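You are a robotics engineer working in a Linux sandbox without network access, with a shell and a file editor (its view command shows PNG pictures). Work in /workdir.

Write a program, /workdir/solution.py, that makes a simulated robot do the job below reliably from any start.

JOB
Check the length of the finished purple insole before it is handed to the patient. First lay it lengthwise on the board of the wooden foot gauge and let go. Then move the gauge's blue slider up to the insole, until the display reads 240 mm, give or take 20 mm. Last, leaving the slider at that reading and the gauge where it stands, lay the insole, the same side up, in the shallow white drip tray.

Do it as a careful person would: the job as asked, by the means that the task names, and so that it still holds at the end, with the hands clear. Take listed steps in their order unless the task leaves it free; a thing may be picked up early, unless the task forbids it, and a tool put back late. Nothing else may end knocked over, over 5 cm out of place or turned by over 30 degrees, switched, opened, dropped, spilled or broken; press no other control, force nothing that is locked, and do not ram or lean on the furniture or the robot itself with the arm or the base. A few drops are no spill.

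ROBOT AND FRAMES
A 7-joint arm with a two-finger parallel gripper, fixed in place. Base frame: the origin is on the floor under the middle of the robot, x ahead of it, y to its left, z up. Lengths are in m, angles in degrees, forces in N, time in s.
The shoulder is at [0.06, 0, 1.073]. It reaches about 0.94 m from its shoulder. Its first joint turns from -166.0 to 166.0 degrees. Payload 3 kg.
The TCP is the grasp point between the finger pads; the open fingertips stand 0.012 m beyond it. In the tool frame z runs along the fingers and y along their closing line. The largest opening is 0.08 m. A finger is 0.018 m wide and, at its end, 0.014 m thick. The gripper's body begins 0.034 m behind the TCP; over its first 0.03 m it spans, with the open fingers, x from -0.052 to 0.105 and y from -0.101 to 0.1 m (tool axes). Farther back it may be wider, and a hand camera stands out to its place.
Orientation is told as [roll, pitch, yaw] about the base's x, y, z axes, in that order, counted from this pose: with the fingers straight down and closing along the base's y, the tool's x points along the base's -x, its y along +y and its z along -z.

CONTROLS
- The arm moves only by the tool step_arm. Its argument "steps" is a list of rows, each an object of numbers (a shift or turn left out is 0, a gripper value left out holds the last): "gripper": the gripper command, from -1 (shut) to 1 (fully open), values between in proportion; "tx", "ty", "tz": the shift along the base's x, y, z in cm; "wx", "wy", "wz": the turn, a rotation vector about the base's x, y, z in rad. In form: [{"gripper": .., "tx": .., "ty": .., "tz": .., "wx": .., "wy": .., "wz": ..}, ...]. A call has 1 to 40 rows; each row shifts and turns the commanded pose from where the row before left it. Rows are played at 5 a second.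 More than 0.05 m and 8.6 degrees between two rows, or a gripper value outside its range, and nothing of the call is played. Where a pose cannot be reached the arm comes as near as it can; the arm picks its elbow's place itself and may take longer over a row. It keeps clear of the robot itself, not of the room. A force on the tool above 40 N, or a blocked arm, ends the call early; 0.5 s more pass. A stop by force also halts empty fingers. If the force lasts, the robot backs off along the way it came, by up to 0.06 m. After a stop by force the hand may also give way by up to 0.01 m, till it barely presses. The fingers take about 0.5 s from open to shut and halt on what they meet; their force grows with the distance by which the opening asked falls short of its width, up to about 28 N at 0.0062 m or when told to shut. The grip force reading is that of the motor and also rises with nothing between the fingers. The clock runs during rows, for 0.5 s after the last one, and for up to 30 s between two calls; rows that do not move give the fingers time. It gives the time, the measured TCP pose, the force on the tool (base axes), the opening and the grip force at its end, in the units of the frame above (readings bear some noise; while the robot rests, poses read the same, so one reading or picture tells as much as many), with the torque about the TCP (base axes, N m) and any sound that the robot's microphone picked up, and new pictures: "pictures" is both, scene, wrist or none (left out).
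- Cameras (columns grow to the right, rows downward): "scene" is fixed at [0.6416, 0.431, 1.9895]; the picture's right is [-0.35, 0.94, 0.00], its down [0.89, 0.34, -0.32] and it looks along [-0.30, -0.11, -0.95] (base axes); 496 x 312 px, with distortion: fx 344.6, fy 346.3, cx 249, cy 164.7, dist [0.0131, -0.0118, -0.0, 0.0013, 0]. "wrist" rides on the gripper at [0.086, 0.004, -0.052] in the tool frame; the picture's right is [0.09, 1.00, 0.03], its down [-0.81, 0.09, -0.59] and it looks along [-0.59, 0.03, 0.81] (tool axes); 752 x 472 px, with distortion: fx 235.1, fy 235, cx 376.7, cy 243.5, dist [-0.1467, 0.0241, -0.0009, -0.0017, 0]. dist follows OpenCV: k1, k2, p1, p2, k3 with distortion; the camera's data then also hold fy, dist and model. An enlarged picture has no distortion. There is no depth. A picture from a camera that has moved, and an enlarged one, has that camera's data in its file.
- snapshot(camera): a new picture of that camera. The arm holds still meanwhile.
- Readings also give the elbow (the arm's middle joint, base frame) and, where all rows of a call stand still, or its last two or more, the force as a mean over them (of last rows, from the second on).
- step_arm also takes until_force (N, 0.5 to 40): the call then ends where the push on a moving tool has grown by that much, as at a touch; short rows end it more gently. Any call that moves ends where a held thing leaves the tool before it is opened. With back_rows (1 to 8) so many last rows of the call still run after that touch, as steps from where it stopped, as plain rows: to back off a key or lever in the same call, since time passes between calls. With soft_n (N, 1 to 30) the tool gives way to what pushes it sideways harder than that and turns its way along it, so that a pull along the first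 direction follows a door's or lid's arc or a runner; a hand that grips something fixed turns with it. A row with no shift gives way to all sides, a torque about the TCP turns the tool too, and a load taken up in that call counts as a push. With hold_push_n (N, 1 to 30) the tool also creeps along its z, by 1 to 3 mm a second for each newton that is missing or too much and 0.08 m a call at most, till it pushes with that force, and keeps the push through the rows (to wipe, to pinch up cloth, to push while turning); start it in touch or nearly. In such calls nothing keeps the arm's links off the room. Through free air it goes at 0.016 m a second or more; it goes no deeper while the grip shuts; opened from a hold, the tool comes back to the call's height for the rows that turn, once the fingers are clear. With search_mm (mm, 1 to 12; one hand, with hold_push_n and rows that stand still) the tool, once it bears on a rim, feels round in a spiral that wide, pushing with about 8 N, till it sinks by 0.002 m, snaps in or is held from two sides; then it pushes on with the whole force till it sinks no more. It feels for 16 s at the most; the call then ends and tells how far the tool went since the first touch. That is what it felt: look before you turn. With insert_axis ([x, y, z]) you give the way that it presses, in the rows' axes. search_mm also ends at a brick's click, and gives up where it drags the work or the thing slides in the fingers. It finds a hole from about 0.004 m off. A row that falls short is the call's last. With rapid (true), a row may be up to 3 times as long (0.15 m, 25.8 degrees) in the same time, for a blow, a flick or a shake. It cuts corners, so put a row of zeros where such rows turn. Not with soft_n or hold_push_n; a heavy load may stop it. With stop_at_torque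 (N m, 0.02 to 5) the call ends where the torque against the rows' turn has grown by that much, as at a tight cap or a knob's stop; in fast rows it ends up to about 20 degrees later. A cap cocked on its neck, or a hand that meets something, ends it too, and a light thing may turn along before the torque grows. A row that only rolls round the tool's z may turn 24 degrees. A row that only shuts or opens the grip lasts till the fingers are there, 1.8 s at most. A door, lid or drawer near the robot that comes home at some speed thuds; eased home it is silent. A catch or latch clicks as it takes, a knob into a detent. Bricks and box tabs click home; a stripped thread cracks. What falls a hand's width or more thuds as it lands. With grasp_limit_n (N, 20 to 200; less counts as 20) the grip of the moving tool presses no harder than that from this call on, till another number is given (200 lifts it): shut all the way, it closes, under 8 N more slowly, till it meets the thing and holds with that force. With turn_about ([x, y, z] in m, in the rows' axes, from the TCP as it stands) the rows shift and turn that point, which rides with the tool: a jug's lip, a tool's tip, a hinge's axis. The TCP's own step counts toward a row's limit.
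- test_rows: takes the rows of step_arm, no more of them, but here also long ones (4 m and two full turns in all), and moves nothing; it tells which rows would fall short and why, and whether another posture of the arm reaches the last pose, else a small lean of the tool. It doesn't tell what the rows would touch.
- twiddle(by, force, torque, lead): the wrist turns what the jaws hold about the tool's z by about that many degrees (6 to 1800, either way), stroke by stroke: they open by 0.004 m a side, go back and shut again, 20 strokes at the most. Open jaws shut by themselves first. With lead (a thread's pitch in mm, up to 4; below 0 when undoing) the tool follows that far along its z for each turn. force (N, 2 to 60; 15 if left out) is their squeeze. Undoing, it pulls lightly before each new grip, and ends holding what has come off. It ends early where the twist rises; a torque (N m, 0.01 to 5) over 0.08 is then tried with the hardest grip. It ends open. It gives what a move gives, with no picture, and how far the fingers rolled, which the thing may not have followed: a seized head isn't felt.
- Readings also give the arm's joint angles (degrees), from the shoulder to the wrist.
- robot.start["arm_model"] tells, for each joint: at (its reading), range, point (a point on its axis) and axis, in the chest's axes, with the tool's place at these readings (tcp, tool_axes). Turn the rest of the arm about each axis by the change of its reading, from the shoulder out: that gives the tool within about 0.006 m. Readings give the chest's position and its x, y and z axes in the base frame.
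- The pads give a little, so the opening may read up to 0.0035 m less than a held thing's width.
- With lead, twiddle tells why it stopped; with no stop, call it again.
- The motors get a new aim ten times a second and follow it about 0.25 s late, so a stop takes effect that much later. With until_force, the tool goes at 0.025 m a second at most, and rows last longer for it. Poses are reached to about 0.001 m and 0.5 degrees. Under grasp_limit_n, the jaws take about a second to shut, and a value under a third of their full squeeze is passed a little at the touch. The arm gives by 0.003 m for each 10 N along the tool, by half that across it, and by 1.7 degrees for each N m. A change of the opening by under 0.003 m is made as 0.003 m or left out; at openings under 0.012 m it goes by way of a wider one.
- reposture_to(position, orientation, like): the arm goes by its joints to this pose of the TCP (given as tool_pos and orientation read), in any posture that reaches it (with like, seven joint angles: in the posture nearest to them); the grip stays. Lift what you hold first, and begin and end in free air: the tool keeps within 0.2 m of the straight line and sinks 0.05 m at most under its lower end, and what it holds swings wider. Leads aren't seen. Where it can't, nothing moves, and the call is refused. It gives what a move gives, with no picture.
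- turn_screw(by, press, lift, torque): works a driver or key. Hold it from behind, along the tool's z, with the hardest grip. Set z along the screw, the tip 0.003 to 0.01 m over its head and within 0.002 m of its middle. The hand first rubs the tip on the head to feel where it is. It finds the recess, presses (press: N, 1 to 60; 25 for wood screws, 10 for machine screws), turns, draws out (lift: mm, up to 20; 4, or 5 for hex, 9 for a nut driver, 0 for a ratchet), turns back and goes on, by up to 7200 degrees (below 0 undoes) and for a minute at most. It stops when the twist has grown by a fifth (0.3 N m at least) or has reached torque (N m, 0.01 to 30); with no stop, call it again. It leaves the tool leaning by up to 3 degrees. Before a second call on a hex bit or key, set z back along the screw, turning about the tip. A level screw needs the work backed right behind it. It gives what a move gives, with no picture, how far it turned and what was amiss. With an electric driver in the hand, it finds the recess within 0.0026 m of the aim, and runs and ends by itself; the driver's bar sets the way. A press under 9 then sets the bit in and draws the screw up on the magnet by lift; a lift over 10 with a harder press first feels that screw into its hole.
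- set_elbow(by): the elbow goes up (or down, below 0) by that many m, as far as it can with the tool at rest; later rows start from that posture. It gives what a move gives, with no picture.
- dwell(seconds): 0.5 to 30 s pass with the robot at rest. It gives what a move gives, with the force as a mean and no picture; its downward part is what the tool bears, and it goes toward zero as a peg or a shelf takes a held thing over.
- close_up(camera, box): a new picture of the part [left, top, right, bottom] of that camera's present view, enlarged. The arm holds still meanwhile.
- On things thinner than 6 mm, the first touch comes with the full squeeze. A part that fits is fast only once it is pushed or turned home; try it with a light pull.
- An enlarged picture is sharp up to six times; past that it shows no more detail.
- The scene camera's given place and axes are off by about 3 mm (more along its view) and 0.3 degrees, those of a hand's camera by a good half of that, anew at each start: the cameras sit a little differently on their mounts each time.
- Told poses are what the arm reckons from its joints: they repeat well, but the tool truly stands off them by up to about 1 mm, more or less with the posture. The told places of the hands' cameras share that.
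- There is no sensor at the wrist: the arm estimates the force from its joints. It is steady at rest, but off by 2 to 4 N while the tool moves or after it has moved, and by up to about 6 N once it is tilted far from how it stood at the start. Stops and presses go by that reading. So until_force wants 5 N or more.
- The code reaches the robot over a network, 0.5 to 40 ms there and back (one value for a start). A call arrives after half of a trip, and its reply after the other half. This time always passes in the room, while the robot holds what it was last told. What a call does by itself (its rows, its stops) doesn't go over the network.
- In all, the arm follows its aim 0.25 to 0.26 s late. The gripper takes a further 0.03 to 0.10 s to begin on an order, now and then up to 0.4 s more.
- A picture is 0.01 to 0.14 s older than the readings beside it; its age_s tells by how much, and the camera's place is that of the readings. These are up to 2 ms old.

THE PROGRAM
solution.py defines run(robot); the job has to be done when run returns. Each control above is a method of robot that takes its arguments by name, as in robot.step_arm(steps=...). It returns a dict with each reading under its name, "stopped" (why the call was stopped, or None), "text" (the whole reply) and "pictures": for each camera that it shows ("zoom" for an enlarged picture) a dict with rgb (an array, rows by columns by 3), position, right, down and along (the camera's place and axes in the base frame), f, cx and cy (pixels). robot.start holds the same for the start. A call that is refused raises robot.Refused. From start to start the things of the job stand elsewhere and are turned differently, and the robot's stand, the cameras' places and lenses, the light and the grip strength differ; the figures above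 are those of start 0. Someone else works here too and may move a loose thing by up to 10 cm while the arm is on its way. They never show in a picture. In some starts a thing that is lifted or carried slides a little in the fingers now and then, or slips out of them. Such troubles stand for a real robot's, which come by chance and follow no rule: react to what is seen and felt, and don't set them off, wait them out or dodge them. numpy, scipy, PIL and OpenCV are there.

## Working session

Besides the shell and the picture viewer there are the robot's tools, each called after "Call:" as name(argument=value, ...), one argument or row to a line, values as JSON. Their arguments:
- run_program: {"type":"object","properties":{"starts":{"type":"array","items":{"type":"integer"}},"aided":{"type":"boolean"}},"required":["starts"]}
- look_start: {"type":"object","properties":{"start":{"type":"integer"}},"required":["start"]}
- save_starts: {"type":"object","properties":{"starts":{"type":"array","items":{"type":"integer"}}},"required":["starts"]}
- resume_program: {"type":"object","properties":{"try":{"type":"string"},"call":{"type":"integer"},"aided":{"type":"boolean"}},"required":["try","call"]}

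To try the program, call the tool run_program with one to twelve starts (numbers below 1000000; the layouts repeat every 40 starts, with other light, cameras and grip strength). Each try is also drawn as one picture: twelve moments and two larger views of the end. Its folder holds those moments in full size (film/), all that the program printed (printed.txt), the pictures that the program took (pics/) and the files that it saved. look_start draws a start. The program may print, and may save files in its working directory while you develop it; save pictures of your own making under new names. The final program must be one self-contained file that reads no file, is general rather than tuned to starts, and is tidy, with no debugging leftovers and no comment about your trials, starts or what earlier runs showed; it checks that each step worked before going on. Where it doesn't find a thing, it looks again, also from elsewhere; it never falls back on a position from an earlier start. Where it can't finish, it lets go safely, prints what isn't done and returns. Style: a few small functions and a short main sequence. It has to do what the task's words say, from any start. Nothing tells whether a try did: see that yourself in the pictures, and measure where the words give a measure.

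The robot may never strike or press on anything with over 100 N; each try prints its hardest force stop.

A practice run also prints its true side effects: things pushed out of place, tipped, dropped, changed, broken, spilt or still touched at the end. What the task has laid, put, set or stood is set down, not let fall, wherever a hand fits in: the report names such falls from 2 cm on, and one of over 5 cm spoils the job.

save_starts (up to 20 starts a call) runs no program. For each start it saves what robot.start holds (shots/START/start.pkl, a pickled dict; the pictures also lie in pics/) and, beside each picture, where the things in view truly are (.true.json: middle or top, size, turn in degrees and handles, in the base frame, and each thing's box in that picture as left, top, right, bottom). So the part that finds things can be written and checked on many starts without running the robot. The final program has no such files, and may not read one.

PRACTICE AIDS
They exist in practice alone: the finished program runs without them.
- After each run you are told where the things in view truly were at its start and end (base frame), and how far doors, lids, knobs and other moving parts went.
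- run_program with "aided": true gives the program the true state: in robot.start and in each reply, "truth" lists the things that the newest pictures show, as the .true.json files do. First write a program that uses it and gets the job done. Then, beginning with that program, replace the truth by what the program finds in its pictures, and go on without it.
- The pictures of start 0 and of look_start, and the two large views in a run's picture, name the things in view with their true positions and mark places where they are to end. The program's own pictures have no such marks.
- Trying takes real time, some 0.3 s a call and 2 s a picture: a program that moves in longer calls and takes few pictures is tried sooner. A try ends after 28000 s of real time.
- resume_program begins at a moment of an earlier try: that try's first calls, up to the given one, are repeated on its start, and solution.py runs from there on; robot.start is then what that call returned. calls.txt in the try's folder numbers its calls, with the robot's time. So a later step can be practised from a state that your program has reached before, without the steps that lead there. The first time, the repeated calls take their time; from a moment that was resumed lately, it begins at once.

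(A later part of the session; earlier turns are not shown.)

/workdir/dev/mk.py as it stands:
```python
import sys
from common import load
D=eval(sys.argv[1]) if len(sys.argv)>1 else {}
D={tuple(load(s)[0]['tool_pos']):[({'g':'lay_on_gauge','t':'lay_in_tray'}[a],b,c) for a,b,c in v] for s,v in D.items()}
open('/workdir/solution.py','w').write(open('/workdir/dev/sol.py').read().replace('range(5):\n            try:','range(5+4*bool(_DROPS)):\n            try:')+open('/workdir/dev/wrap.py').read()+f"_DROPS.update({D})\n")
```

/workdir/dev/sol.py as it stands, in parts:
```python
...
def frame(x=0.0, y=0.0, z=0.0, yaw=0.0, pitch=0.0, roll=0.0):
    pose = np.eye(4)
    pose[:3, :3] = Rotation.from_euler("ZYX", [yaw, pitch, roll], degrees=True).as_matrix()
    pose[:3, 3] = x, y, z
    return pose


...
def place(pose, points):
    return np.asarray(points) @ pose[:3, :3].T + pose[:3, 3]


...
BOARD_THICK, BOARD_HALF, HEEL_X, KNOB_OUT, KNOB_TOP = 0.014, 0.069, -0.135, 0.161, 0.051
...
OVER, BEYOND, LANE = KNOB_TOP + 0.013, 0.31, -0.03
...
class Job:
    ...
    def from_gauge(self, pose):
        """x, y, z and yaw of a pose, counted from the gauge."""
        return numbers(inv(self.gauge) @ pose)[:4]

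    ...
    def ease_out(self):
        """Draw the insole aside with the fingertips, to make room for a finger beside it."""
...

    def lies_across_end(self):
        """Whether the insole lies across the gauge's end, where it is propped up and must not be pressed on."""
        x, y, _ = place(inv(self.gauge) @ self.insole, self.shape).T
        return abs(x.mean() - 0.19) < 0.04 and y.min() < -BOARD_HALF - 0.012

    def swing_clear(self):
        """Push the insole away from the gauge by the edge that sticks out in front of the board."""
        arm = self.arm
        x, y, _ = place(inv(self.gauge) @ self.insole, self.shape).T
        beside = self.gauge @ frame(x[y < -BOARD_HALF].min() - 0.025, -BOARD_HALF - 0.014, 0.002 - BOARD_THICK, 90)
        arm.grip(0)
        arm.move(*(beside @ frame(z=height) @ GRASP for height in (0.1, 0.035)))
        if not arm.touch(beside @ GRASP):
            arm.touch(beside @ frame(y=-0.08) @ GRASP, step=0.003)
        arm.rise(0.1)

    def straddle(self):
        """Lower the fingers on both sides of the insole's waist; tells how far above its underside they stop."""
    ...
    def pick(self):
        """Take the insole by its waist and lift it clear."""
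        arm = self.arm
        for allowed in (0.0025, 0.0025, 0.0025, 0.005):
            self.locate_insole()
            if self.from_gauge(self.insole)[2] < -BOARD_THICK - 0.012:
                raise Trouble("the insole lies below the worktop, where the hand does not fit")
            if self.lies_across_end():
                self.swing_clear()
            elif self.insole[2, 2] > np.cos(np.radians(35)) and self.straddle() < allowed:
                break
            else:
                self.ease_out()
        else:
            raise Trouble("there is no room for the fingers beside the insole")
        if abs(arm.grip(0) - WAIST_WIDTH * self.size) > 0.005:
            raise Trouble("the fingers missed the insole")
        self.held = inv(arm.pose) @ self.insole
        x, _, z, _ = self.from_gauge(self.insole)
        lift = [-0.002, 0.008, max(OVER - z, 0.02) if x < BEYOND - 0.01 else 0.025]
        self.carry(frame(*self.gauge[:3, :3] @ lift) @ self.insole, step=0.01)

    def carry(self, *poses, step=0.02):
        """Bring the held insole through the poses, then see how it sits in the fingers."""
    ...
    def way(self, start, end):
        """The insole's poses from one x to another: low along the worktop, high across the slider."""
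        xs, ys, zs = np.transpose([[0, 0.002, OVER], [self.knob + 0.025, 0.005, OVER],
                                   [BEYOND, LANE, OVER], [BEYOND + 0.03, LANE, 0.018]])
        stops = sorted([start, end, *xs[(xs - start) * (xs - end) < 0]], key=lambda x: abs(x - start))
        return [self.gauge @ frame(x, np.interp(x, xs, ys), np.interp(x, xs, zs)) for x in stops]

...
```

Call:
run_program(
  starts=[36,37,38,35,39,8],
  aided=true,
)

```text
start 36: the program ran to its end; ended at 158 s after 101 calls; force stops 0; side effects: made insole was dropped, not set down; finished insole was let fall 10 cm into its place; picture: runs/026_start36/film.png
truly, at the start (base frame, m): finished insole middle [0.504, 0.336, 0.94], turned -48.0 degrees; foot gauge board top [0.318, 0.626, 0.945], turned -48.0 degrees; foot gauge slider middle [0.431, 0.512, 0.964], slid to 0.0 (shut 0.0, open 0.13); drip mat top [0.739, 0.202, 0.935], turned 39.0 degrees; drip tray middle [0.739, 0.202, 0.935], turned 39.0 degrees
truly, at the end (base frame, m): finished insole middle [0.61, 0.466, 0.899], turned -26.0 degrees; foot gauge board top [0.318, 0.626, 0.945], turned -48.0 degrees; foot gauge slider middle [0.431, 0.512, 0.964], slid to 0.0005 (shut 0.0, open 0.13); drip mat top [0.739, 0.202, 0.935], turned 39.0 degrees; hot tap middle [0.695, 0.627, 0.967], turned to 0.0 degrees (shut 0.0, open 120.0); air pump power switch middle [0.497, 0.726, 0.993], turned to -10.0 degrees (shut -10.0, open 10.0); foot gauge middle [0.313, 0.609, 0.961], turned -48.0 degrees; cold tap middle [0.807, 0.503, 0.967], turned to 0.0 degrees (shut 0.0, open 120.0); air pump middle [0.463, 0.75, 0.968], turned -48.0 degrees; cotton jar lid middle [0.846, 0.4, 1.062], turned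 -48.0 degrees; air pump cord middle [0.545, 0.783, 0.942]; cotton jar middle [0.846, 0.4, 1.003], turned -48.0 degrees; drip tray middle [0.739, 0.202, 0.935], turned 39.0 degrees; pot autoclave cord middle [0.452, 0.896, 0.984]; air pump plug middle [0.51, 0.918, 1.031], turned -48.0 degrees
truly, parts that move: foot gauge slider slides from 0 (shut) to 130 (open) mm: 0 at the start, 0 to 0.5 on the way, 0.5 at the end; air pump power switch turns from -10 (shut) to 10 (open) degrees: -10 at the start, -10 to -10 on the way, -10 at the end; pot autoclave start button slides from 0 (shut) to 3 (open) mm: -0 at the start, -0 to -0 on the way, -0 at the end; hot tap turns from 0 (shut) to 120 (open) degrees: 0 at the start, 0 to 0 on the way, 0 at the end; pot autoclave lid turns from 0 (shut) to 95 (open) degrees: -0 at the start, -0 to -0 on the way, -0 at the end; cold tap turns from 0 (shut) to 120 (open) degrees: 0 at the start, 0 to 0 on the way, 0 at the end; drawer unit top drawer slides from 0 (shut) to 280 (open) mm: 0 at the start, 0 to 0 on the way, 0 at the end
Trouble: TEST DROP
Trouble: the insole lies below the worktop, where the hand does not fit
Trouble: the insole lies below the worktop, where the hand does not fit
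Trouble: the insole lies below the worktop, where the hand does not fit
Trouble: the insole lies below the worktop, where the hand does not fit
Trouble: the insole lies below the worktop, where the hand does not fit
Trouble: the insole lies below the worktop, where the hand does not fit
Trouble: the insole lies below the worktop, where the hand does not fit
Not done: laying the insole on the gauge, moving the slider up to the insole, laying the insole in the tray, leaving the slider at its reading

start 37: the program ran to its end; ended at 155 s after 98 calls; force stops 0; side effects: made insole was dropped, not set down; finished insole was let fall 11 cm into its place; picture: runs/026_start37/film.png
truly, at the start (base frame, m): finished insole middle [0.43, 0.242, 0.937], turned -46.0 degrees; foot gauge board top [0.233, 0.525, 0.942], turned -46.0 degrees; foot gauge slider middle [0.35, 0.415, 0.961], slid to 0.0 (shut 0.0, open 0.13); drip mat top [0.696, 0.122, 0.932], turned 44.0 degrees; foot gauge middle [0.229, 0.507, 0.958], turned -46.0 degrees
truly, at the end (base frame, m): finished insole middle [0.52, 0.371, 0.895], turned -41.0 degrees; foot gauge board top [0.233, 0.525, 0.942], turned -46.0 degrees; foot gauge slider middle [0.35, 0.415, 0.961], slid to 0.0002 (shut 0.0, open 0.13); drip mat top [0.696, 0.122, 0.932], turned 44.0 degrees; hot tap middle [0.61, 0.54, 0.965], turned to 0.0 degrees (shut 0.0, open 120.0); air pump power switch middle [0.408, 0.631, 0.99], turned to -10.0 degrees (shut -10.0, open 10.0); foot gauge middle [0.229, 0.507, 0.958], turned -46.0 degrees; air pump middle [0.373, 0.654, 0.965], turned -46.0 degrees; cold tap middle [0.726, 0.42, 0.965], turned to 0.0 degrees (shut 0.0, open 120.0); cotton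 jar lid middle [0.769, 0.319, 1.059], turned -46.0 degrees; air pump cord middle [0.454, 0.69, 0.939]; cotton jar middle [0.769, 0.319, 1.0], turned -46.0 degrees; drip tray middle [0.696, 0.122, 0.932], turned 44.0 degrees; pot autoclave latch middle [0.234, 0.719, 1.27], turned to 0.0 degrees (shut 0.0, open 90.0); pot autoclave plug middle [0.414, 0.823, 1.129], turned -46.0 degrees; pot autoclave cord middle [0.357, 0.8, 0.981]
truly, parts that move: foot gauge slider slides from 0 (shut) to 130 (open) mm: 0 at the start, 0 to 0.2 on the way, 0.2 at the end; pot autoclave latch turns from 0 (shut) to 90 (open) degrees: 0 at the start, 0 to 0 on the way, 0 at the end; air pump power switch turns from -10 (shut) to 10 (open) degrees: -10 at the start, -10 to -10 on the way, -10 at the end; pot autoclave start button slides from 0 (shut) to 3 (open) mm: -0 at the start, -0 to -0 on the way, -0 at the end; pot autoclave lid turns from 0 (shut) to 95 (open) degrees: -0 at the start, -0 to -0 on the way, -0 at the end; pot autoclave vent knob turns from 0 (shut) to 90 (open) degrees: 0 at the start, 0 to 0 on the way, 0 at the end; hot tap turns from 0 (shut) to 120 (open) degrees: 0 at the start, 0 to 0 on the way, 0 at the end; cold tap turns from 0 (shut) to 120 (open) degrees: 0 at the start, 0 to 0 on the way, 0 at the end
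Trouble: TEST DROP
Trouble: the insole has been moved
Trouble: the insole lies below the worktop, where the hand does not fit
Trouble: the insole lies below the worktop, where the hand does not fit
Trouble: the insole lies below the worktop, where the hand does not fit
Trouble: the insole lies below the worktop, where the hand does not fit
Trouble: the insole lies below the worktop, where the hand does not fit
Trouble: the insole lies below the worktop, where the hand does not fit
Not done: laying the insole on the gauge, moving the slider up to the insole, laying the insole in the tray, leaving the slider at its reading

start 38: the program ran to its end; ended at 138 s after 94 calls; force stops 0; side effects: made insole was dropped, not set down; finished insole was let fall 10 cm into its place; picture: runs/026_start38/film.png
truly, at the start (base frame, m): finished insole middle [0.474, 0.313, 0.943], turned -44.0 degrees; foot gauge board top [0.268, 0.589, 0.949], turned -44.0 degrees; foot gauge slider middle [0.389, 0.483, 0.967], slid to 0.0 (shut 0.0, open 0.13); drip mat top [0.746, 0.182, 0.939], turned 48.0 degrees; drip tray middle [0.746, 0.182, 0.939], turned 48.0 degrees; cotton jar lid middle [0.811, 0.4, 1.065], turned -44.0 degrees
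truly, at the end (base frame, m): finished insole middle [0.562, 0.461, 0.899], turned -37.0 degrees; foot gauge board top [0.268, 0.589, 0.949], turned -44.0 degrees; foot gauge slider middle [0.388, 0.483, 0.967], slid to 0.0004 (shut 0.0, open 0.13); drip mat top [0.746, 0.182, 0.939], turned 48.0 degrees; air pump power switch middle [0.44, 0.701, 0.997], turned to -10.0 degrees (shut -10.0, open 10.0); hot tap middle [0.644, 0.615, 0.971], turned to 0.0 degrees (shut 0.0, open 120.0); foot gauge middle [0.265, 0.571, 0.965], turned -44.0 degrees; air pump middle [0.405, 0.722, 0.971], turned -44.0 degrees; cold tap middle [0.765, 0.5, 0.971], turned to 0.0 degrees (shut 0.0, open 120.0); air pump cord middle [0.484, 0.761, 0.945]; cotton jar lid middle [0.811, 0.4, 1.065], turned -44.0 degrees; cotton jar middle [0.811, 0.4, 1.006], turned -44.0 degrees; drip tray middle [0.746, 0.182, 0.939], turned 48.0 degrees; pot autoclave latch middle [0.264, 0.783, 1.277], turned to 0.0 degrees (shut 0.0, open 90.0); pot autoclave plug middle [0.44, 0.893, 1.135], turned -44.0 degrees; pot autoclave cord middle [0.383, 0.868, 0.987]
truly, parts that move: foot gauge slider slides from 0 (shut) to 130 (open) mm: 0 at the start, 0 to 0.4 on the way, 0.4 at the end; pot autoclave latch turns from 0 (shut) to 90 (open) degrees: 0 at the start, 0 to 0 on the way, 0 at the end; air pump power switch turns from -10 (shut) to 10 (open) degrees: -10 at the start, -10 to -10 on the way, -10 at the end; pot autoclave start button slides from 0 (shut) to 3 (open) mm: -0 at the start, -0 to -0 on the way, -0 at the end; pot autoclave lid turns from 0 (shut) to 95 (open) degrees: -0 at the start, -0 to -0 on the way, -0 at the end; pot autoclave vent knob turns from 0 (shut) to 90 (open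) degrees: 0 at the start, 0 to 0 on the way, 0 at the end; hot tap turns from 0 (shut) to 120 (open) degrees: 0 at the start, 0 to 0 on the way, 0 at the end; cold tap turns from 0 (shut) to 120 (open) degrees: 0 at the start, 0 to 0 on the way, 0 at the end
Trouble: TEST DROP
Trouble: the insole lies below the worktop, where the hand does not fit
Trouble: the insole lies below the worktop, where the hand does not fit
Trouble: the insole lies below the worktop, where the hand does not fit
Trouble: the insole lies below the worktop, where the hand does not fit
Trouble: the insole lies below the worktop, where the hand does not fit
Trouble: the insole lies below the worktop, where the hand does not fit
Trouble: the insole lies below the worktop, where the hand does not fit
Not done: laying the insole on the gauge, moving the slider up to the insole, laying the insole in the tray, leaving the slider at its reading

start 35: the program ran to its end; ended at 192 s after 120 calls; force stops 0; side effects: made insole was dropped, not set down; picture: runs/026_start35/film.png
truly, at the start (base frame, m): finished insole middle [0.554, 0.205, 0.933], turned -36.0 degrees; foot gauge board top [0.316, 0.514, 0.939], turned -44.0 degrees; foot gauge slider middle [0.436, 0.407, 0.957], slid to 0.0 (shut 0.0, open 0.13); drip mat top [0.788, 0.122, 0.929], turned 46.0 degrees
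truly, at the end (base frame, m): finished insole middle [0.593, 0.378, 0.891], turned -53.0 degrees; foot gauge board top [0.316, 0.514, 0.939], turned -44.0 degrees; foot gauge slider middle [0.435, 0.407, 0.957], slid to 0.0004 (shut 0.0, open 0.13); drip mat top [0.788, 0.122, 0.929], turned 46.0 degrees; air pump power switch middle [0.488, 0.625, 0.987], turned to -10.0 degrees (shut -10.0, open 10.0); hot tap middle [0.692, 0.537, 0.961], turned to 0.0 degrees (shut 0.0, open 120.0); foot gauge middle [0.312, 0.497, 0.955], turned -44.0 degrees; air pump middle [0.454, 0.647, 0.961], turned -44.0 degrees; cold tap middle [0.812, 0.42, 0.961], turned to 0.0 degrees (shut 0.0, open 120.0); air pump cord middle [0.533, 0.684, 0.935]; cotton jar lid middle [0.857, 0.321, 1.055], turned -44.0 degrees; cotton jar middle [0.857, 0.321, 0.996], turned -44.0 degrees; drip tray middle [0.788, 0.122, 0.929], turned 46.0 degrees; pot autoclave latch middle [0.313, 0.708, 1.266], turned to 0.0 degrees (shut 0.0, open 90.0); pot autoclave plug middle [0.49, 0.817, 1.125], turned -44.0 degrees; pot autoclave cord middle [0.434, 0.792, 0.977]
truly, parts that move: foot gauge slider slides from 0 (shut) to 130 (open) mm: 0 at the start, 0 to 0.4 on the way, 0.4 at the end; pot autoclave latch turns from 0 (shut) to 90 (open) degrees: 0 at the start, 0 to 0 on the way, 0 at the end; air pump power switch turns from -10 (shut) to 10 (open) degrees: -10 at the start, -10 to -10 on the way, -10 at the end; pot autoclave start button slides from 0 (shut) to 3 (open) mm: -0 at the start, -0 to -0 on the way, -0 at the end; pot autoclave lid turns from 0 (shut) to 95 (open) degrees: -0 at the start, -0 to -0 on the way, -0 at the end; pot autoclave vent knob turns from 0 (shut) to 90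 (open) degrees: 0 at the start, 0 to 0 on the way, 0 at the end; hot tap turns from 0 (shut) to 120 (open) degrees: 0 at the start, 0 to 0 on the way, 0 at the end; cold tap turns from 0 (shut) to 120 (open) degrees: 0 at the start, 0 to 0 on the way, 0 at the end
Trouble: stopped in row 3: the held thing left the tool; the commanded pose is now the measured one
Trouble: TEST DROP
Trouble: the insole lies below the worktop, where the hand does not fit
Trouble: the insole lies below the worktop, where the hand does not fit
Trouble: the insole lies below the worktop, where the hand does not fit
Trouble: the insole lies below the worktop, where the hand does not fit
Trouble: the insole lies below the worktop, where the hand does not fit
Trouble: the insole lies below the worktop, where the hand does not fit
Not done: laying the insole on the gauge, moving the slider up to the insole, laying the insole in the tray, leaving the slider at its reading

start 39: the program ran to its end; ended at 238 s after 149 calls; force stops 0; side effects: none; picture: runs/026_start39/film.png
truly, at the start (base frame, m): finished insole middle [0.434, 0.206, 0.939], turned -42.0 degrees; foot gauge board top [0.22, 0.476, 0.945], turned -42.0 degrees; foot gauge slider middle [0.343, 0.373, 0.963], slid to 0.0 (shut 0.0, open 0.13); drip mat top [0.679, 0.111, 0.935], turned 38.0 degrees; foot gauge middle [0.217, 0.458, 0.961], turned -42.0 degrees; pot autoclave latch middle [0.21, 0.669, 1.273], turned to 0.0 degrees (shut 0.0, open 90.0); air pump power switch middle [0.388, 0.593, 0.993], turned to -10.0 degrees (shut -10.0, open 10.0); pot autoclave start button middle [0.063, 0.611, 0.971], slid to -0.0 (shut 0.0, open 0.003); air pump middle [0.352, 0.613, 0.967],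 turned -42.0 degrees
truly, at the end (base frame, m): finished insole middle [0.678, 0.115, 0.943], turned -119.0 degrees; foot gauge board top [0.22, 0.476, 0.945], turned -42.0 degrees; foot gauge slider middle [0.307, 0.406, 0.963], slid to 0.0496 (shut 0.0, open 0.13); drip mat top [0.679, 0.111, 0.935], turned 38.0 degrees; foot gauge middle [0.217, 0.458, 0.961], turned -42.0 degrees; air pump power switch middle [0.388, 0.593, 0.993], turned to -10.0 degrees (shut -10.0, open 10.0); air pump middle [0.352, 0.613, 0.967], turned -42.0 degrees; pot autoclave start button middle [0.063, 0.611, 0.971], slid to -0.0 (shut 0.0, open 0.003); pot autoclave latch middle [0.21, 0.669, 1.273], turned to 0.0 degrees (shut 0.0, open 90.0); air pump cord middle [0.43, 0.654, 0.941]; pot autoclave cord middle [0.327, 0.758, 0.983]; pot autoclave plug middle [0.382, 0.785, 1.131], turned -42.0 degrees; air pump plug middle [0.382, 0.785, 1.031], turned -42.0 degrees; pot autoclave middle [0.085, 0.767, 1.084], turned -38.0 degrees; hot tap middle [0.595, 0.513, 0.967], turned to 0.0 degrees (shut 0.0, open 120.0); pot autoclave lid middle [0.073, 0.776, 1.248], turned to -0.0 degrees (shut 0.0, open 95.0)
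truly, parts that move: foot gauge slider slides from 0 (shut) to 130 (open) mm: 0 at the start, 0 to 50.1 on the way, 49.6 at the end; pot autoclave latch turns from 0 (shut) to 90 (open) degrees: 0 at the start, 0 to 0 on the way, 0 at the end; air pump power switch turns from -10 (shut) to 10 (open) degrees: -10 at the start, -10 to -10 on the way, -10 at the end; pot autoclave start button slides from 0 (shut) to 3 (open) mm: -0 at the start, -0 to -0 on the way, -0 at the end; pot autoclave lid turns from 0 (shut) to 95 (open) degrees: -0 at the start, -0 to -0 on the way, -0 at the end; hot tap turns from 0 (shut) to 120 (open) degrees: 0 at the start, 0 to 0 on the way, 0 at the end; cold tap turns from 0 (shut) to 120 (open) degrees: 0 at the start, 0 to 0 on the way, 0 at the end; drawer unit top drawer slides from 0 (shut) to 280 (open) mm: 0 at the start, 0 to 0 on the way, 0 at the end
Trouble: TEST DROP
Trouble: stopped in row 6: the held thing left the tool; the commanded pose is now the measured one
Done: the gauge reads 241 mm and the insole lies in the tray.

start 8: the program ran to its end; ended at 111 s after 77 calls; force stops 0; side effects: made insole was dropped, not set down; finished insole was let fall 10 cm into its place; picture: runs/026_start8/film.png
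truly, at the start (base frame, m): finished insole middle [0.317, 0.306, 0.934], turned 140.0 degrees; foot gauge board top [0.114, 0.558, 0.94], turned -40.0 degrees; foot gauge slider middle [0.242, 0.461, 0.958], slid to 0.0 (shut 0.0, open 0.13); drip mat top [0.615, 0.204, 0.93], turned 50.0 degrees; drip tray middle [0.615, 0.204, 0.93], turned 50.0 degrees; cotton jar lid middle [0.668, 0.407, 1.056], turned -40.0 degrees; cotton jar middle [0.668, 0.407, 0.997], turned -40.0 degrees; towel dispenser cover middle [0.714, 0.406, 1.398], turned to -0.0 degrees (shut 0.0, open 92.0)
truly, at the end (base frame, m): finished insole middle [0.431, 0.436, 0.881], turned -43.0 degrees; foot gauge board top [0.114, 0.558, 0.94], turned -40.0 degrees; foot gauge slider middle [0.242, 0.461, 0.958], slid to 0.0002 (shut 0.0, open 0.13); drip mat top [0.615, 0.204, 0.93], turned 50.0 degrees; hot tap middle [0.488, 0.611, 0.962], turned to 0.0 degrees (shut 0.0, open 120.0); air pump power switch middle [0.277, 0.682, 0.988], turned to -10.0 degrees (shut -10.0, open 10.0); cold tap middle [0.616, 0.504, 0.962], turned to 0.0 degrees (shut 0.0, open 120.0); foot gauge middle [0.112, 0.541, 0.956], turned -40.0 degrees; air pump middle [0.241, 0.701, 0.962], turned -40.0 degrees; cotton jar lid middle [0.668, 0.407, 1.056], turned -40.0 degrees; cotton jar middle [0.668, 0.407, 0.997], turned -40.0 degrees; air pump cord middle [0.317, 0.745, 0.936]; drip tray middle [0.615, 0.204, 0.93], turned 50.0 degrees; pot autoclave cord middle [0.21, 0.845, 0.978]; air pump plug middle [0.264, 0.874, 1.026], turned -40.0 degrees
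truly, parts that move: foot gauge slider slides from 0 (shut) to 130 (open) mm: 0 at the start, 0 to 0.2 on the way, 0.2 at the end; towel dispenser cover turns from 0 (shut) to 92 (open) degrees: -0 at the start, -0 to -0 on the way, -0 at the end; hot tap turns from 0 (shut) to 120 (open) degrees: 0 at the start, 0 to 0 on the way, 0 at the end; air pump power switch turns from -10 (shut) to 10 (open) degrees: -10 at the start, -10 to -10 on the way, -10 at the end; pot autoclave start button slides from 0 (shut) to 3 (open) mm: -0 at the start, -0 to -0 on the way, -0 at the end; pot autoclave lid turns from 0 (shut) to 95 (open) degrees: -0 at the start, -0 to -0 on the way, -0 at the end; cold tap turns from 0 (shut) to 120 (open) degrees: 0 at the start, 0 to 0 on the way, 0 at the end; drawer unit top drawer slides from 0 (shut) to 280 (open) mm: 0 at the start, 0 to 0 on the way, 0 at the end
Trouble: TEST DROP
Trouble: the insole lies below the worktop, where the hand does not fit
Trouble: the insole lies below the worktop, where the hand does not fit
Trouble: the insole lies below the worktop, where the hand does not fit
Trouble: the insole lies below the worktop, where the hand does not fit
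Trouble: the insole lies below the worktop, where the hand does not fit
Trouble: the insole lies below the worktop, where the hand does not fit
Trouble: the insole lies below the worktop, where the hand does not fit
Not done: laying the insole on the gauge, moving the slider up to the insole, laying the insole in the tray, leaving the slider at its reading
```

```bash
cd /workdir && cp dev/sol_v025.py solution.py; dev/st 026; dev/dr 026; dev/lg 026_start36 | grep -v "fit_\|match" | grep -A14 ">> swing" | sed 's/ tray.*//' | cut -c1-120 | head -50
```

```text
--026_start35
ease_out  [386.1 -55.3 -14.7 8.2] tilt 0 read 290.0
PRINT Trouble: stopped in row 3: the held thing left the tool; the commande
ease_out  [384. -53.2 -14.7 7.2] tilt 0 read 290.0
PRINT Trouble: TEST DROP
PRINT Trouble: the insole lies below the worktop, where the hand does not f
PRINT Not done: laying the insole on the gauge, moving the slider up to the
--026_start36
ease_out  [339.7 -57.2 -13.7 -0.2] tilt 0 read 290.0
PRINT Trouble: TEST DROP
ease_out  [314.7 108.7 -54.7 21.8] tilt 28 read 289.5
PRINT Trouble: the insole lies below the worktop, where the hand does not f
PRINT Not done: laying the insole on the gauge, moving the slider up to the
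--026_start37
ease_out  [340.2 -56.3 -13.7 -0.2] tilt 0 read 290.0
PRINT Trouble: TEST DROP
straddle  [310.6 98.2 -55.7 4.8] tilt 28 read 289.8
PRINT Trouble: the insole has been moved
PRINT Trouble: the insole lies below the worktop, where the hand does not f
PRINT Not done: laying the insole on the gauge, moving the slider up to the
--026_start38
ease_out  [339.9 -55.5 -14.7 -0. ] tilt 0 read 290.0
PRINT Trouble: TEST DROP
PRINT Trouble: the insole lies below the worktop, where the hand does not f
PRINT Not done: laying the insole on the gauge, moving the slider up to the
--026_start39
ease_out  [340.2 -54.6 -14.7 0.5] tilt 0 read 290.0
PRINT Trouble: TEST DROP
straddle  [239.9 -50.2 13.3 3.5] tilt 14 read 289.1
PRINT Trouble: stopped in row 6: the held thing left the tool; the commande
PRINT Done: the gauge reads 241 mm and the insole lies in the tray.
--026_start8
PRINT Trouble: TEST DROP
PRINT Trouble: the insole lies below the worktop, where the hand does not f
PRINT Not done: laying the insole on the gauge, moving the slider up to the
--026_start35
 #42 t=74.3 [ 333.4 -57.8 20.3 -177. -9.5 0.2] TRUE ins [384. -53.2 -14.7 7.2] tilt 0
 #81 t=142.8 [133. 6.3 76.2 174.7 -9.3 0.6] TRUE ins [293.3 95.8 -56.7 -8.8] tilt 33
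--026_start36
 #49 t=82.4 [144.5 3.5 77.3 175.3 -9.3 1.5] TRUE ins [314.7 108.7 -54.7 21.8] tilt 28
--026_start37
 #49 t=83.6 [159.7 -0.3 76.2 175.4 -9.6 0.8] TRUE ins [310.6 98.2 -55.7 4.8] tilt 28
--026_start38
 #49 t=80.1 [137.6 5.9 76.9 175. -9.4 0.2] TRUE ins [300.4 112.1 -58.7 7. ] tilt 31
--026_start39
 #49 t=77.4 [174.8 -6. 76.1 175.8 -9.3 0.7] TRUE ins [239.9 -50.2 13.3 3.5] tilt 14
 #112 t=178.0 [-63.3 6.7 65.9 175.2 -9.9 -0.2] TRUE ins [-15.4 4.9 -0.7 -0.5] tilt 0
--026_start8
 #32 t=55.3 [126.8 5.4 76.2 176. -9.4 0.2] TRUE ins [321.4 110. -67.7 -3.1] tilt 23
```

```bash
cd /workdir && for r in 010 011 012 013 014 015 016 024; do echo "=== $r"; dev/dr $r | grep -v "^--" | sed 's/ #[0-9]* t=[0-9.]* //; s/TRUE ins/->/' | awk '{x=$1; if(x=="[") x=$2; gsub(/\[/,"",x); if (x+0>-20 && x+0<260) print}'; done; for r in 011_start8 013_start35 014_start36 015_start36 016_start36; do echo == $r; grep -A9 "def way" runs/$r/solution.py | grep -v "^$" | cut -c1-150 | head -9; done
```

```text
=== 010
[ 67.2 -8.8 76.7 175.1 -10. 1. ] -> [99.6 49.3 18.3 42. ] tilt 14
[127.1 -15.5 77.3 175.1 -9.9 -0.1] -> [ 73.7 -374.9 -950.7 -142. ] tilt 172
[168.1 -20.2 78. 175.6 -9.3 -0.6] -> [231. -47.6 15.3 -1.2] tilt 14
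[ 67.2 -4.7 78. 174.2 -9.9 -0.3] -> [185.4 -56.1 14.3 3.8] tilt 14
[110.4 -14.4 75.4 174.9 -11.3 -0.8] -> [ 77.8 -267.4 -944.7 -125.1] tilt 0
=== 011
[ 71.2 5.8 76.1 174.7 -9.3 0.3] -> [104.5 48.3 19.3 36. ] tilt 14
[ 22.2 7.8 78.1 175.2 -10.2 -0.1] -> [62. 47.7 20.3 35. ] tilt 16
[131.7 6. 76.7 174.9 -9.4 -0.1] -> [306.1 97.9 -51.7 31. ] tilt 32
[156.2 -2.4 76. 175.1 -9.8 1. ] -> [246. -74.9 -6.7 15. ] tilt 7
[ 198.1 -81.5 60.8 -168.6 -13.9 -7.1] -> [241.8 -76.4 -6.7 17. ] tilt 7
[ 194.6 -82.7 65.7 -167.2 -13.9 -6.6] -> [234.7 -73.8 -6.7 17. ] tilt 8
[ 78.1 5.8 76.3 175.4 -10.3 -1. ] -> [138.7 0.6 37.3 -11. ] tilt 30
[ 98.3 4.5 76.5 175.4 -8.8 0.9] -> [116.7 49. 20.3 34.5] tilt 17
[128.2 -3.5 76.9 175.2 -10.3 0. ] -> [196.2 -57.4 10.3 5.5] tilt 15
[128. 5.6 77.5 175.6 -9.8 0.4] -> [310.1 89.3 -55.7 18.3] tilt 35
[ 99. 5.9 76.9 175.2 -9.8 0.3] -> [87.3 48.4 17.3 33.9] tilt 12
[ 60.8 2.4 70.5 -143.7 -1.2 18. ] -> [101.7 26.5 17.3 47.9] tilt 19
[ 66.4 -5.7 42.4 -139.9 -1.3 17.5] -> [109.3 15.9 17.3 61.9] tilt 20
[ 52.5 7.2 76.8 175.9 -10.2 -0.2] -> [59.2 50.8 19.3 34.9] tilt 15
=== 012
[ 60. 6.9 77.4 175. -10.5 -0.7] -> [32.7 34.2 19.3 14.2] tilt 14
=== 013
[100.3 17.7 77.1 160. -9.6 -0.7] -> [114.6 52.8 20.3 43.7] tilt 16
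[ 49.5 15.9 77.8 161.9 -10.1 -0.1] -> [68.4 46.8 22.3 26.7] tilt 18
[115.7 19. 76.6 158.4 -10.2 0.1] -> [119.8 47.2 20.3 59.3] tilt 19
[ 61.8 19.7 78.1 159.3 -10.3 0.1] -> [65.6 57.8 20.3 48.3] tilt 16
[126.8 19.6 77.4 158.1 -9.4 0. ] -> [229.7 54.7 -2.7 -73.6] tilt 2
[ 75.6 19.5 77.3 158.2 -10.4 0.5] -> [172.1 79.3 3.3 -33.6] tilt 21
[135. 18.7 77. 157.4 -9.2 0. ] -> [205.6 -14.7 -0.7 -86.8] tilt 1
[ 87.7 18.1 76.5 157.3 -10.8 0. ] -> [181.5 35.8 5.3 -79.8] tilt 13
[170.8 92.2 71. 93. -15.1 13.4] -> [181.6 40. 3.3 -88.8] tilt 26
[145.7 14.3 77.1 158.7 -9.7 1.9] -> [197.7 -3.9 11.3 -79.2] tilt 56
[161.5 10.2 77.1 161.8 -9.6 0.2] -> [197.2 4.7 11.3 -77.2] tilt 55
=== 014
[131.6 6.2 77.1 174.7 -9.6 0.2] -> [326.9 103.2 -56.7 13. ] tilt 40
[126.4 6.1 78.5 175.3 -9.8 0.2] -> [301.8 110.1 -58.7 3.3] tilt 31
[147.5 0.9 77.6 174.9 -9.6 1.4] -> [318.6 87.6 -54.7 0.8] tilt 30
[119.4 7.1 76.5 174.7 -9.5 0.2] -> [303.2 107.8 -59.7 5. ] tilt 31
[138.8 4.2 76.2 175.6 -9.6 0.9] -> [309.8 92.6 -56.7 21.5] tilt 34
[ 254.9 70.9 2.8 -163.9 -0.5 9.6] -> [305.9 99.8 -57.7 14.5] tilt 33
[ 255.2 71.1 1. -166.8 -0.1 9.9] -> [305.2 100.6 -57.7 8.5] tilt 32
[ 248. 110.2 -14.6 -178.2 0.3 10.1] -> [314.6 -40. -8.7 2.5] tilt 10
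=== 015
[149.7 -6.7 76.4 175.1 -9.7 0.2] -> [245.7 -54.7 12.3 -2. ] tilt 13
[130.7 -3.2 72.4 175.3 -9.9 1.3] -> [323. 110.5 -60.7 6. ] tilt 32
[127.9 -3.1 76.7 174.6 -9.5 0.5] -> [306.5 95.4 -55.7 24. ] tilt 34
[109.5 -3.2 76.6 175.1 -9.5 0.7] -> [ 484.8 -465.7 -949.7 -55.2] tilt 172
[ 97.3 -2.5 76.3 174.8 -9.7 0. ] -> [110.3 51.7 20.3 41.8] tilt 15
[119.6 -3.4 77.1 175.6 -9.5 0.4] -> [ -196.5 -1004.3 -944.7 -112. ] tilt 0
[139.5 -5.6 76.4 175.7 -9.3 0.9] -> [ 170.7 -207.1 -949.7 179.5] tilt 172
=== 016
[146.8 14.6 77.9 159. -9.5 2.1] -> [204.6 -0.7 10.3 -78.2] tilt 29
[130.9 20.7 76.8 157.7 -9.4 1.1] -> [195.7 7.4 3.3 -88.2] tilt 14
[162. 9.4 76.6 161.5 -9.8 0.2] -> [203.2 -19.2 0.3 -87.2] tilt 1
[119. 20.6 76.3 159.3 -9.5 1.5] -> [301.1 120. -58.7 -3.2] tilt 31
[177. 4.6 77. 163.8 -9.7 0.5] -> [221.3 -6. -4.7 -89. ] tilt 7
[140. 19.8 76.3 158. -9.7 1.7] -> [191.8 7.2 7.3 -82. ] tilt 43
[ 81. 22.6 79.1 157.8 -10.1 -0.7] -> [165.7 11.2 12.3 -56. ] tilt 23
[194.9 -3.2 76.6 167.1 -9.7 0.7] -> [251.2 -16.7 -4.7 -56.5] tilt 8
[153.2 12.7 72.3 161.1 -9.7 1.5] -> [207.6 22. -0.7 -92.5] tilt 1
[ 90.3 14.9 76.4 157.5 -10. 0.5] -> [62.6 39.7 22.3 17.5] tilt 16
=== 024
[ 79.2 4.6 77.2 175.7 -10.2 -0.2] -> [60.6 52.3 19.3 43. ] tilt 15
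[ 1.7 15.1 65.1 -137.9 -4.5 0.7] -> [37.7 46.1 11.3 49. ] tilt 6
== 011_start8
== 013_start35
    def way(self, start, end):
        """The insole's poses from one x to another: low along the worktop, high across the slider.
        It crosses aslant, so that its toe is over the worktop and not over the sink, should it slip.
        """
        xs, *others = np.transpose([[0, 0.002, OVER, 0], [self.knob + 0.02, 0.004, OVER, -18],
                                    [BEYOND, LANE, OVER, 0], [BEYOND + 0.03, LANE, 0.018, 0]])
        stops = sorted([start, end, *xs[(xs - start) * (xs - end) < 0]], reverse=bool(end < start))
        return [self.gauge @ frame(x, *(np.interp(x, xs, values) for values in others)) for x in stops]
== 014_start36
    def way(self, start, end):
        """The insole's poses from one x to another: low along the worktop, high across the slider."""
        xs, ys, zs = np.transpose([[0, 0.002, OVER], [self.knob + 0.025, 0.005, OVER],
                                   [BEYOND, LANE, OVER], [BEYOND + 0.03, LANE, 0.018]])
        stops = sorted([start, end, *xs[(xs - start) * (xs - end) < 0]], key=lambda x: abs(x - start))
        return [self.gauge @ frame(x, np.interp(x, xs, ys), np.interp(x, xs, zs)) for x in stops]
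    def set_down(self, goal):
        """Lower the held insole onto a place until that is felt, and let go."""
        arm = self.arm
== 015_start36
    def way(self, start, end):
        """The insole's poses from one x to another: low along the worktop, high across the slider."""
        xs, ys, zs = np.transpose([[0, 0.002, OVER], [self.knob + 0.025, -0.005, OVER],
                                   [BEYOND, LANE, OVER], [BEYOND + 0.03, LANE, 0.018]])
        stops = sorted([start, end, *xs[(xs - start) * (xs - end) < 0]], key=lambda x: abs(x - start))
        return [self.gauge @ frame(x, np.interp(x, xs, ys), np.interp(x, xs, zs)) for x in stops]
    def set_down(self, goal):
        """Lower the held insole onto a place until that is felt, and let go."""
        arm = self.arm
== 016_start36
    def way(self, start, end):
        """The insole's poses from one x to another: low along the worktop, high across the slider.
        It crosses aslant, which keeps its toe over the worktop and away from the sink.
        """
        xs, *others = np.transpose([[0, 0.002, OVER, 0], [self.knob + 0.02, 0.004, OVER, -18],
                                    [BEYOND, LANE, OVER, 0], [BEYOND + 0.03, LANE, 0.018, 0]])
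        stops = sorted([start, end, *xs[(xs - start) * (xs - end) < 0]], key=lambda x: abs(x - start))
        return [self.gauge @ frame(x, *(np.interp(x, xs, values) for values in others)) for x in stops]
```

```bash
cd /workdir/dev && diff sol_straight.py sol_aslant.py; diff <(sed '/development logging only/,$d' ../runs/016_start36/solution.py) sol_aslant.py | head -60
```

```text
536,538c536,541
<         """The insole's poses from one x to another: low along the worktop, high across the slider."""
<         xs, ys, zs = np.transpose([[0, 0.002, OVER], [self.knob + 0.025, 0.005, OVER],
<                                    [BEYOND, LANE, OVER], [BEYOND + 0.03, LANE, 0.018]])
---
>         """The insole's poses from one x to another: low along the worktop, high across the slider.
> 
>         It crosses aslant, which keeps its toe over the worktop and away from the sink.
>         """
>         xs, *others = np.transpose([[0, 0.002, OVER, 0], [self.knob + 0.02, 0.004, OVER, -18],
>                                     [BEYOND, LANE, OVER, 0], [BEYOND + 0.03, LANE, 0.018, 0]])
540c543
<         return [self.gauge @ frame(x, np.interp(x, xs, ys), np.interp(x, xs, zs)) for x in stops]
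---
>         return [self.gauge @ frame(x, *(np.interp(x, xs, values) for values in others)) for x in stops]
602,603c605,606
<         y = self.from_gauge(way[0])[1]
<         self.carry(*(gauge @ frame(x, y, z + 0.005, turn) for turn in np.linspace((yaw - 90) % 360 - 270, 0, 3)))
---
>         _, y, _, aslant = self.from_gauge(way[0])
>         self.carry(*(gauge @ frame(x, y, z + 0.005, turn) for turn in np.linspace((yaw - 90) % 360 - 270, aslant, 3)))
679,680d678
< 
< 
```

```bash
cd /workdir/dev && python - <<'EOF'
s=open('sol.py').read()
def rep(a,b):
    global s
    assert s.count(a)==1,a
    s=s.replace(a,b)
rep('''        """The insole's poses from one x to another: low along the worktop, high across the slider."""
        xs, ys, zs = np.transpose([[0, 0.002, OVER], [self.knob + 0.025, 0.005, OVER],
                                   [BEYOND, LANE, OVER], [BEYOND + 0.03, LANE, 0.018]])
''','''        """The insole's poses from one x to another: low along the worktop, high across the slider.

        It crosses aslant, which keeps its toe over the worktop and away from the sink.
        """
        xs, *others = np.transpose([[0, 0.002, OVER, 0], [self.knob + 0.02, 0.004, OVER, -18],
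                                    [BEYOND, LANE, OVER, 0], [BEYOND + 0.03, LANE, 0.018, 0]])
''')
rep('''frame(x, np.interp(x, xs, ys), np.interp(x, xs, zs)) for x in stops]''','''frame(x, *(np.interp(x, xs, values) for values in others)) for x in stops]''')
rep('''        y = self.from_gauge(way[0])[1]
        self.carry(*(gauge @ frame(x, y, z + 0.005, turn) for turn in np.linspace((yaw - 90) % 360 - 270, 0, 3)))
''','''        _, y, _, aslant = self.from_gauge(way[0])
        self.carry(*(gauge @ frame(x, y, z + 0.005, turn) for turn in np.linspace((yaw - 90) % 360 - 270, aslant, 3)))
''')
rep('''    def lies_across_end(self):
        """Whether the insole lies across the gauge's end, where it is propped up and must not be pressed on."""
        x, y, _ = place(inv(self.gauge) @ self.insole, self.shape).T
        return abs(x.mean() - 0.19) < 0.04 and y.min() < -BOARD_HALF - 0.012

''','')
rep('''        """Push the insole away from the gauge by the edge that sticks out in front of the board."""
        arm = self.arm
        x, y, _ = place(inv(self.gauge) @ self.insole, self.shape).T
        beside = self.gauge @ frame(x[y < -BOARD_HALF].min() - 0.025, -BOARD_HALF - 0.014, 0.002 - BOARD_THICK, 90)
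''','''        """Push an insole that is propped across the gauge's end away by its edge, in front of the board."""
        arm = self.arm
        x, y, _ = place(inv(self.gauge) @ self.insole, self.shape).T
        edge = x[y < y.min() + 0.07].min()
        beside = self.gauge @ frame(edge - 0.025, -BOARD_HALF - 0.014, 0.002 - BOARD_THICK, 90)
''')
rep('''            if self.from_gauge(self.insole)[2] < -BOARD_THICK - 0.012:
''','''            x, y, z, yaw = self.from_gauge(self.insole)
            if z < -BOARD_THICK - 0.012:
''')
rep('''            if self.lies_across_end():
                self.swing_clear()
            elif self.insole[2, 2] > np.cos(np.radians(35)) and self.straddle() < allowed:
                break
            else:
                self.ease_out()
''','''            across_end = abs(x - 0.19) < 0.04 and abs(abs(yaw) - 90) < 35
            if across_end and y < 0.03:
                self.swing_clear()
            elif self.insole[2, 2] > np.cos(np.radians(35)) and self.straddle() < allowed:
                break
            elif not across_end:
                self.ease_out()
''')
open('sol.py','w').write(s)
EOF
python mk.py "{36:[('g',0,195)],37:[('g',0,210)],38:[('g',0,188)],35:[('g',0,184)]}"
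```

```text
(no output)
```

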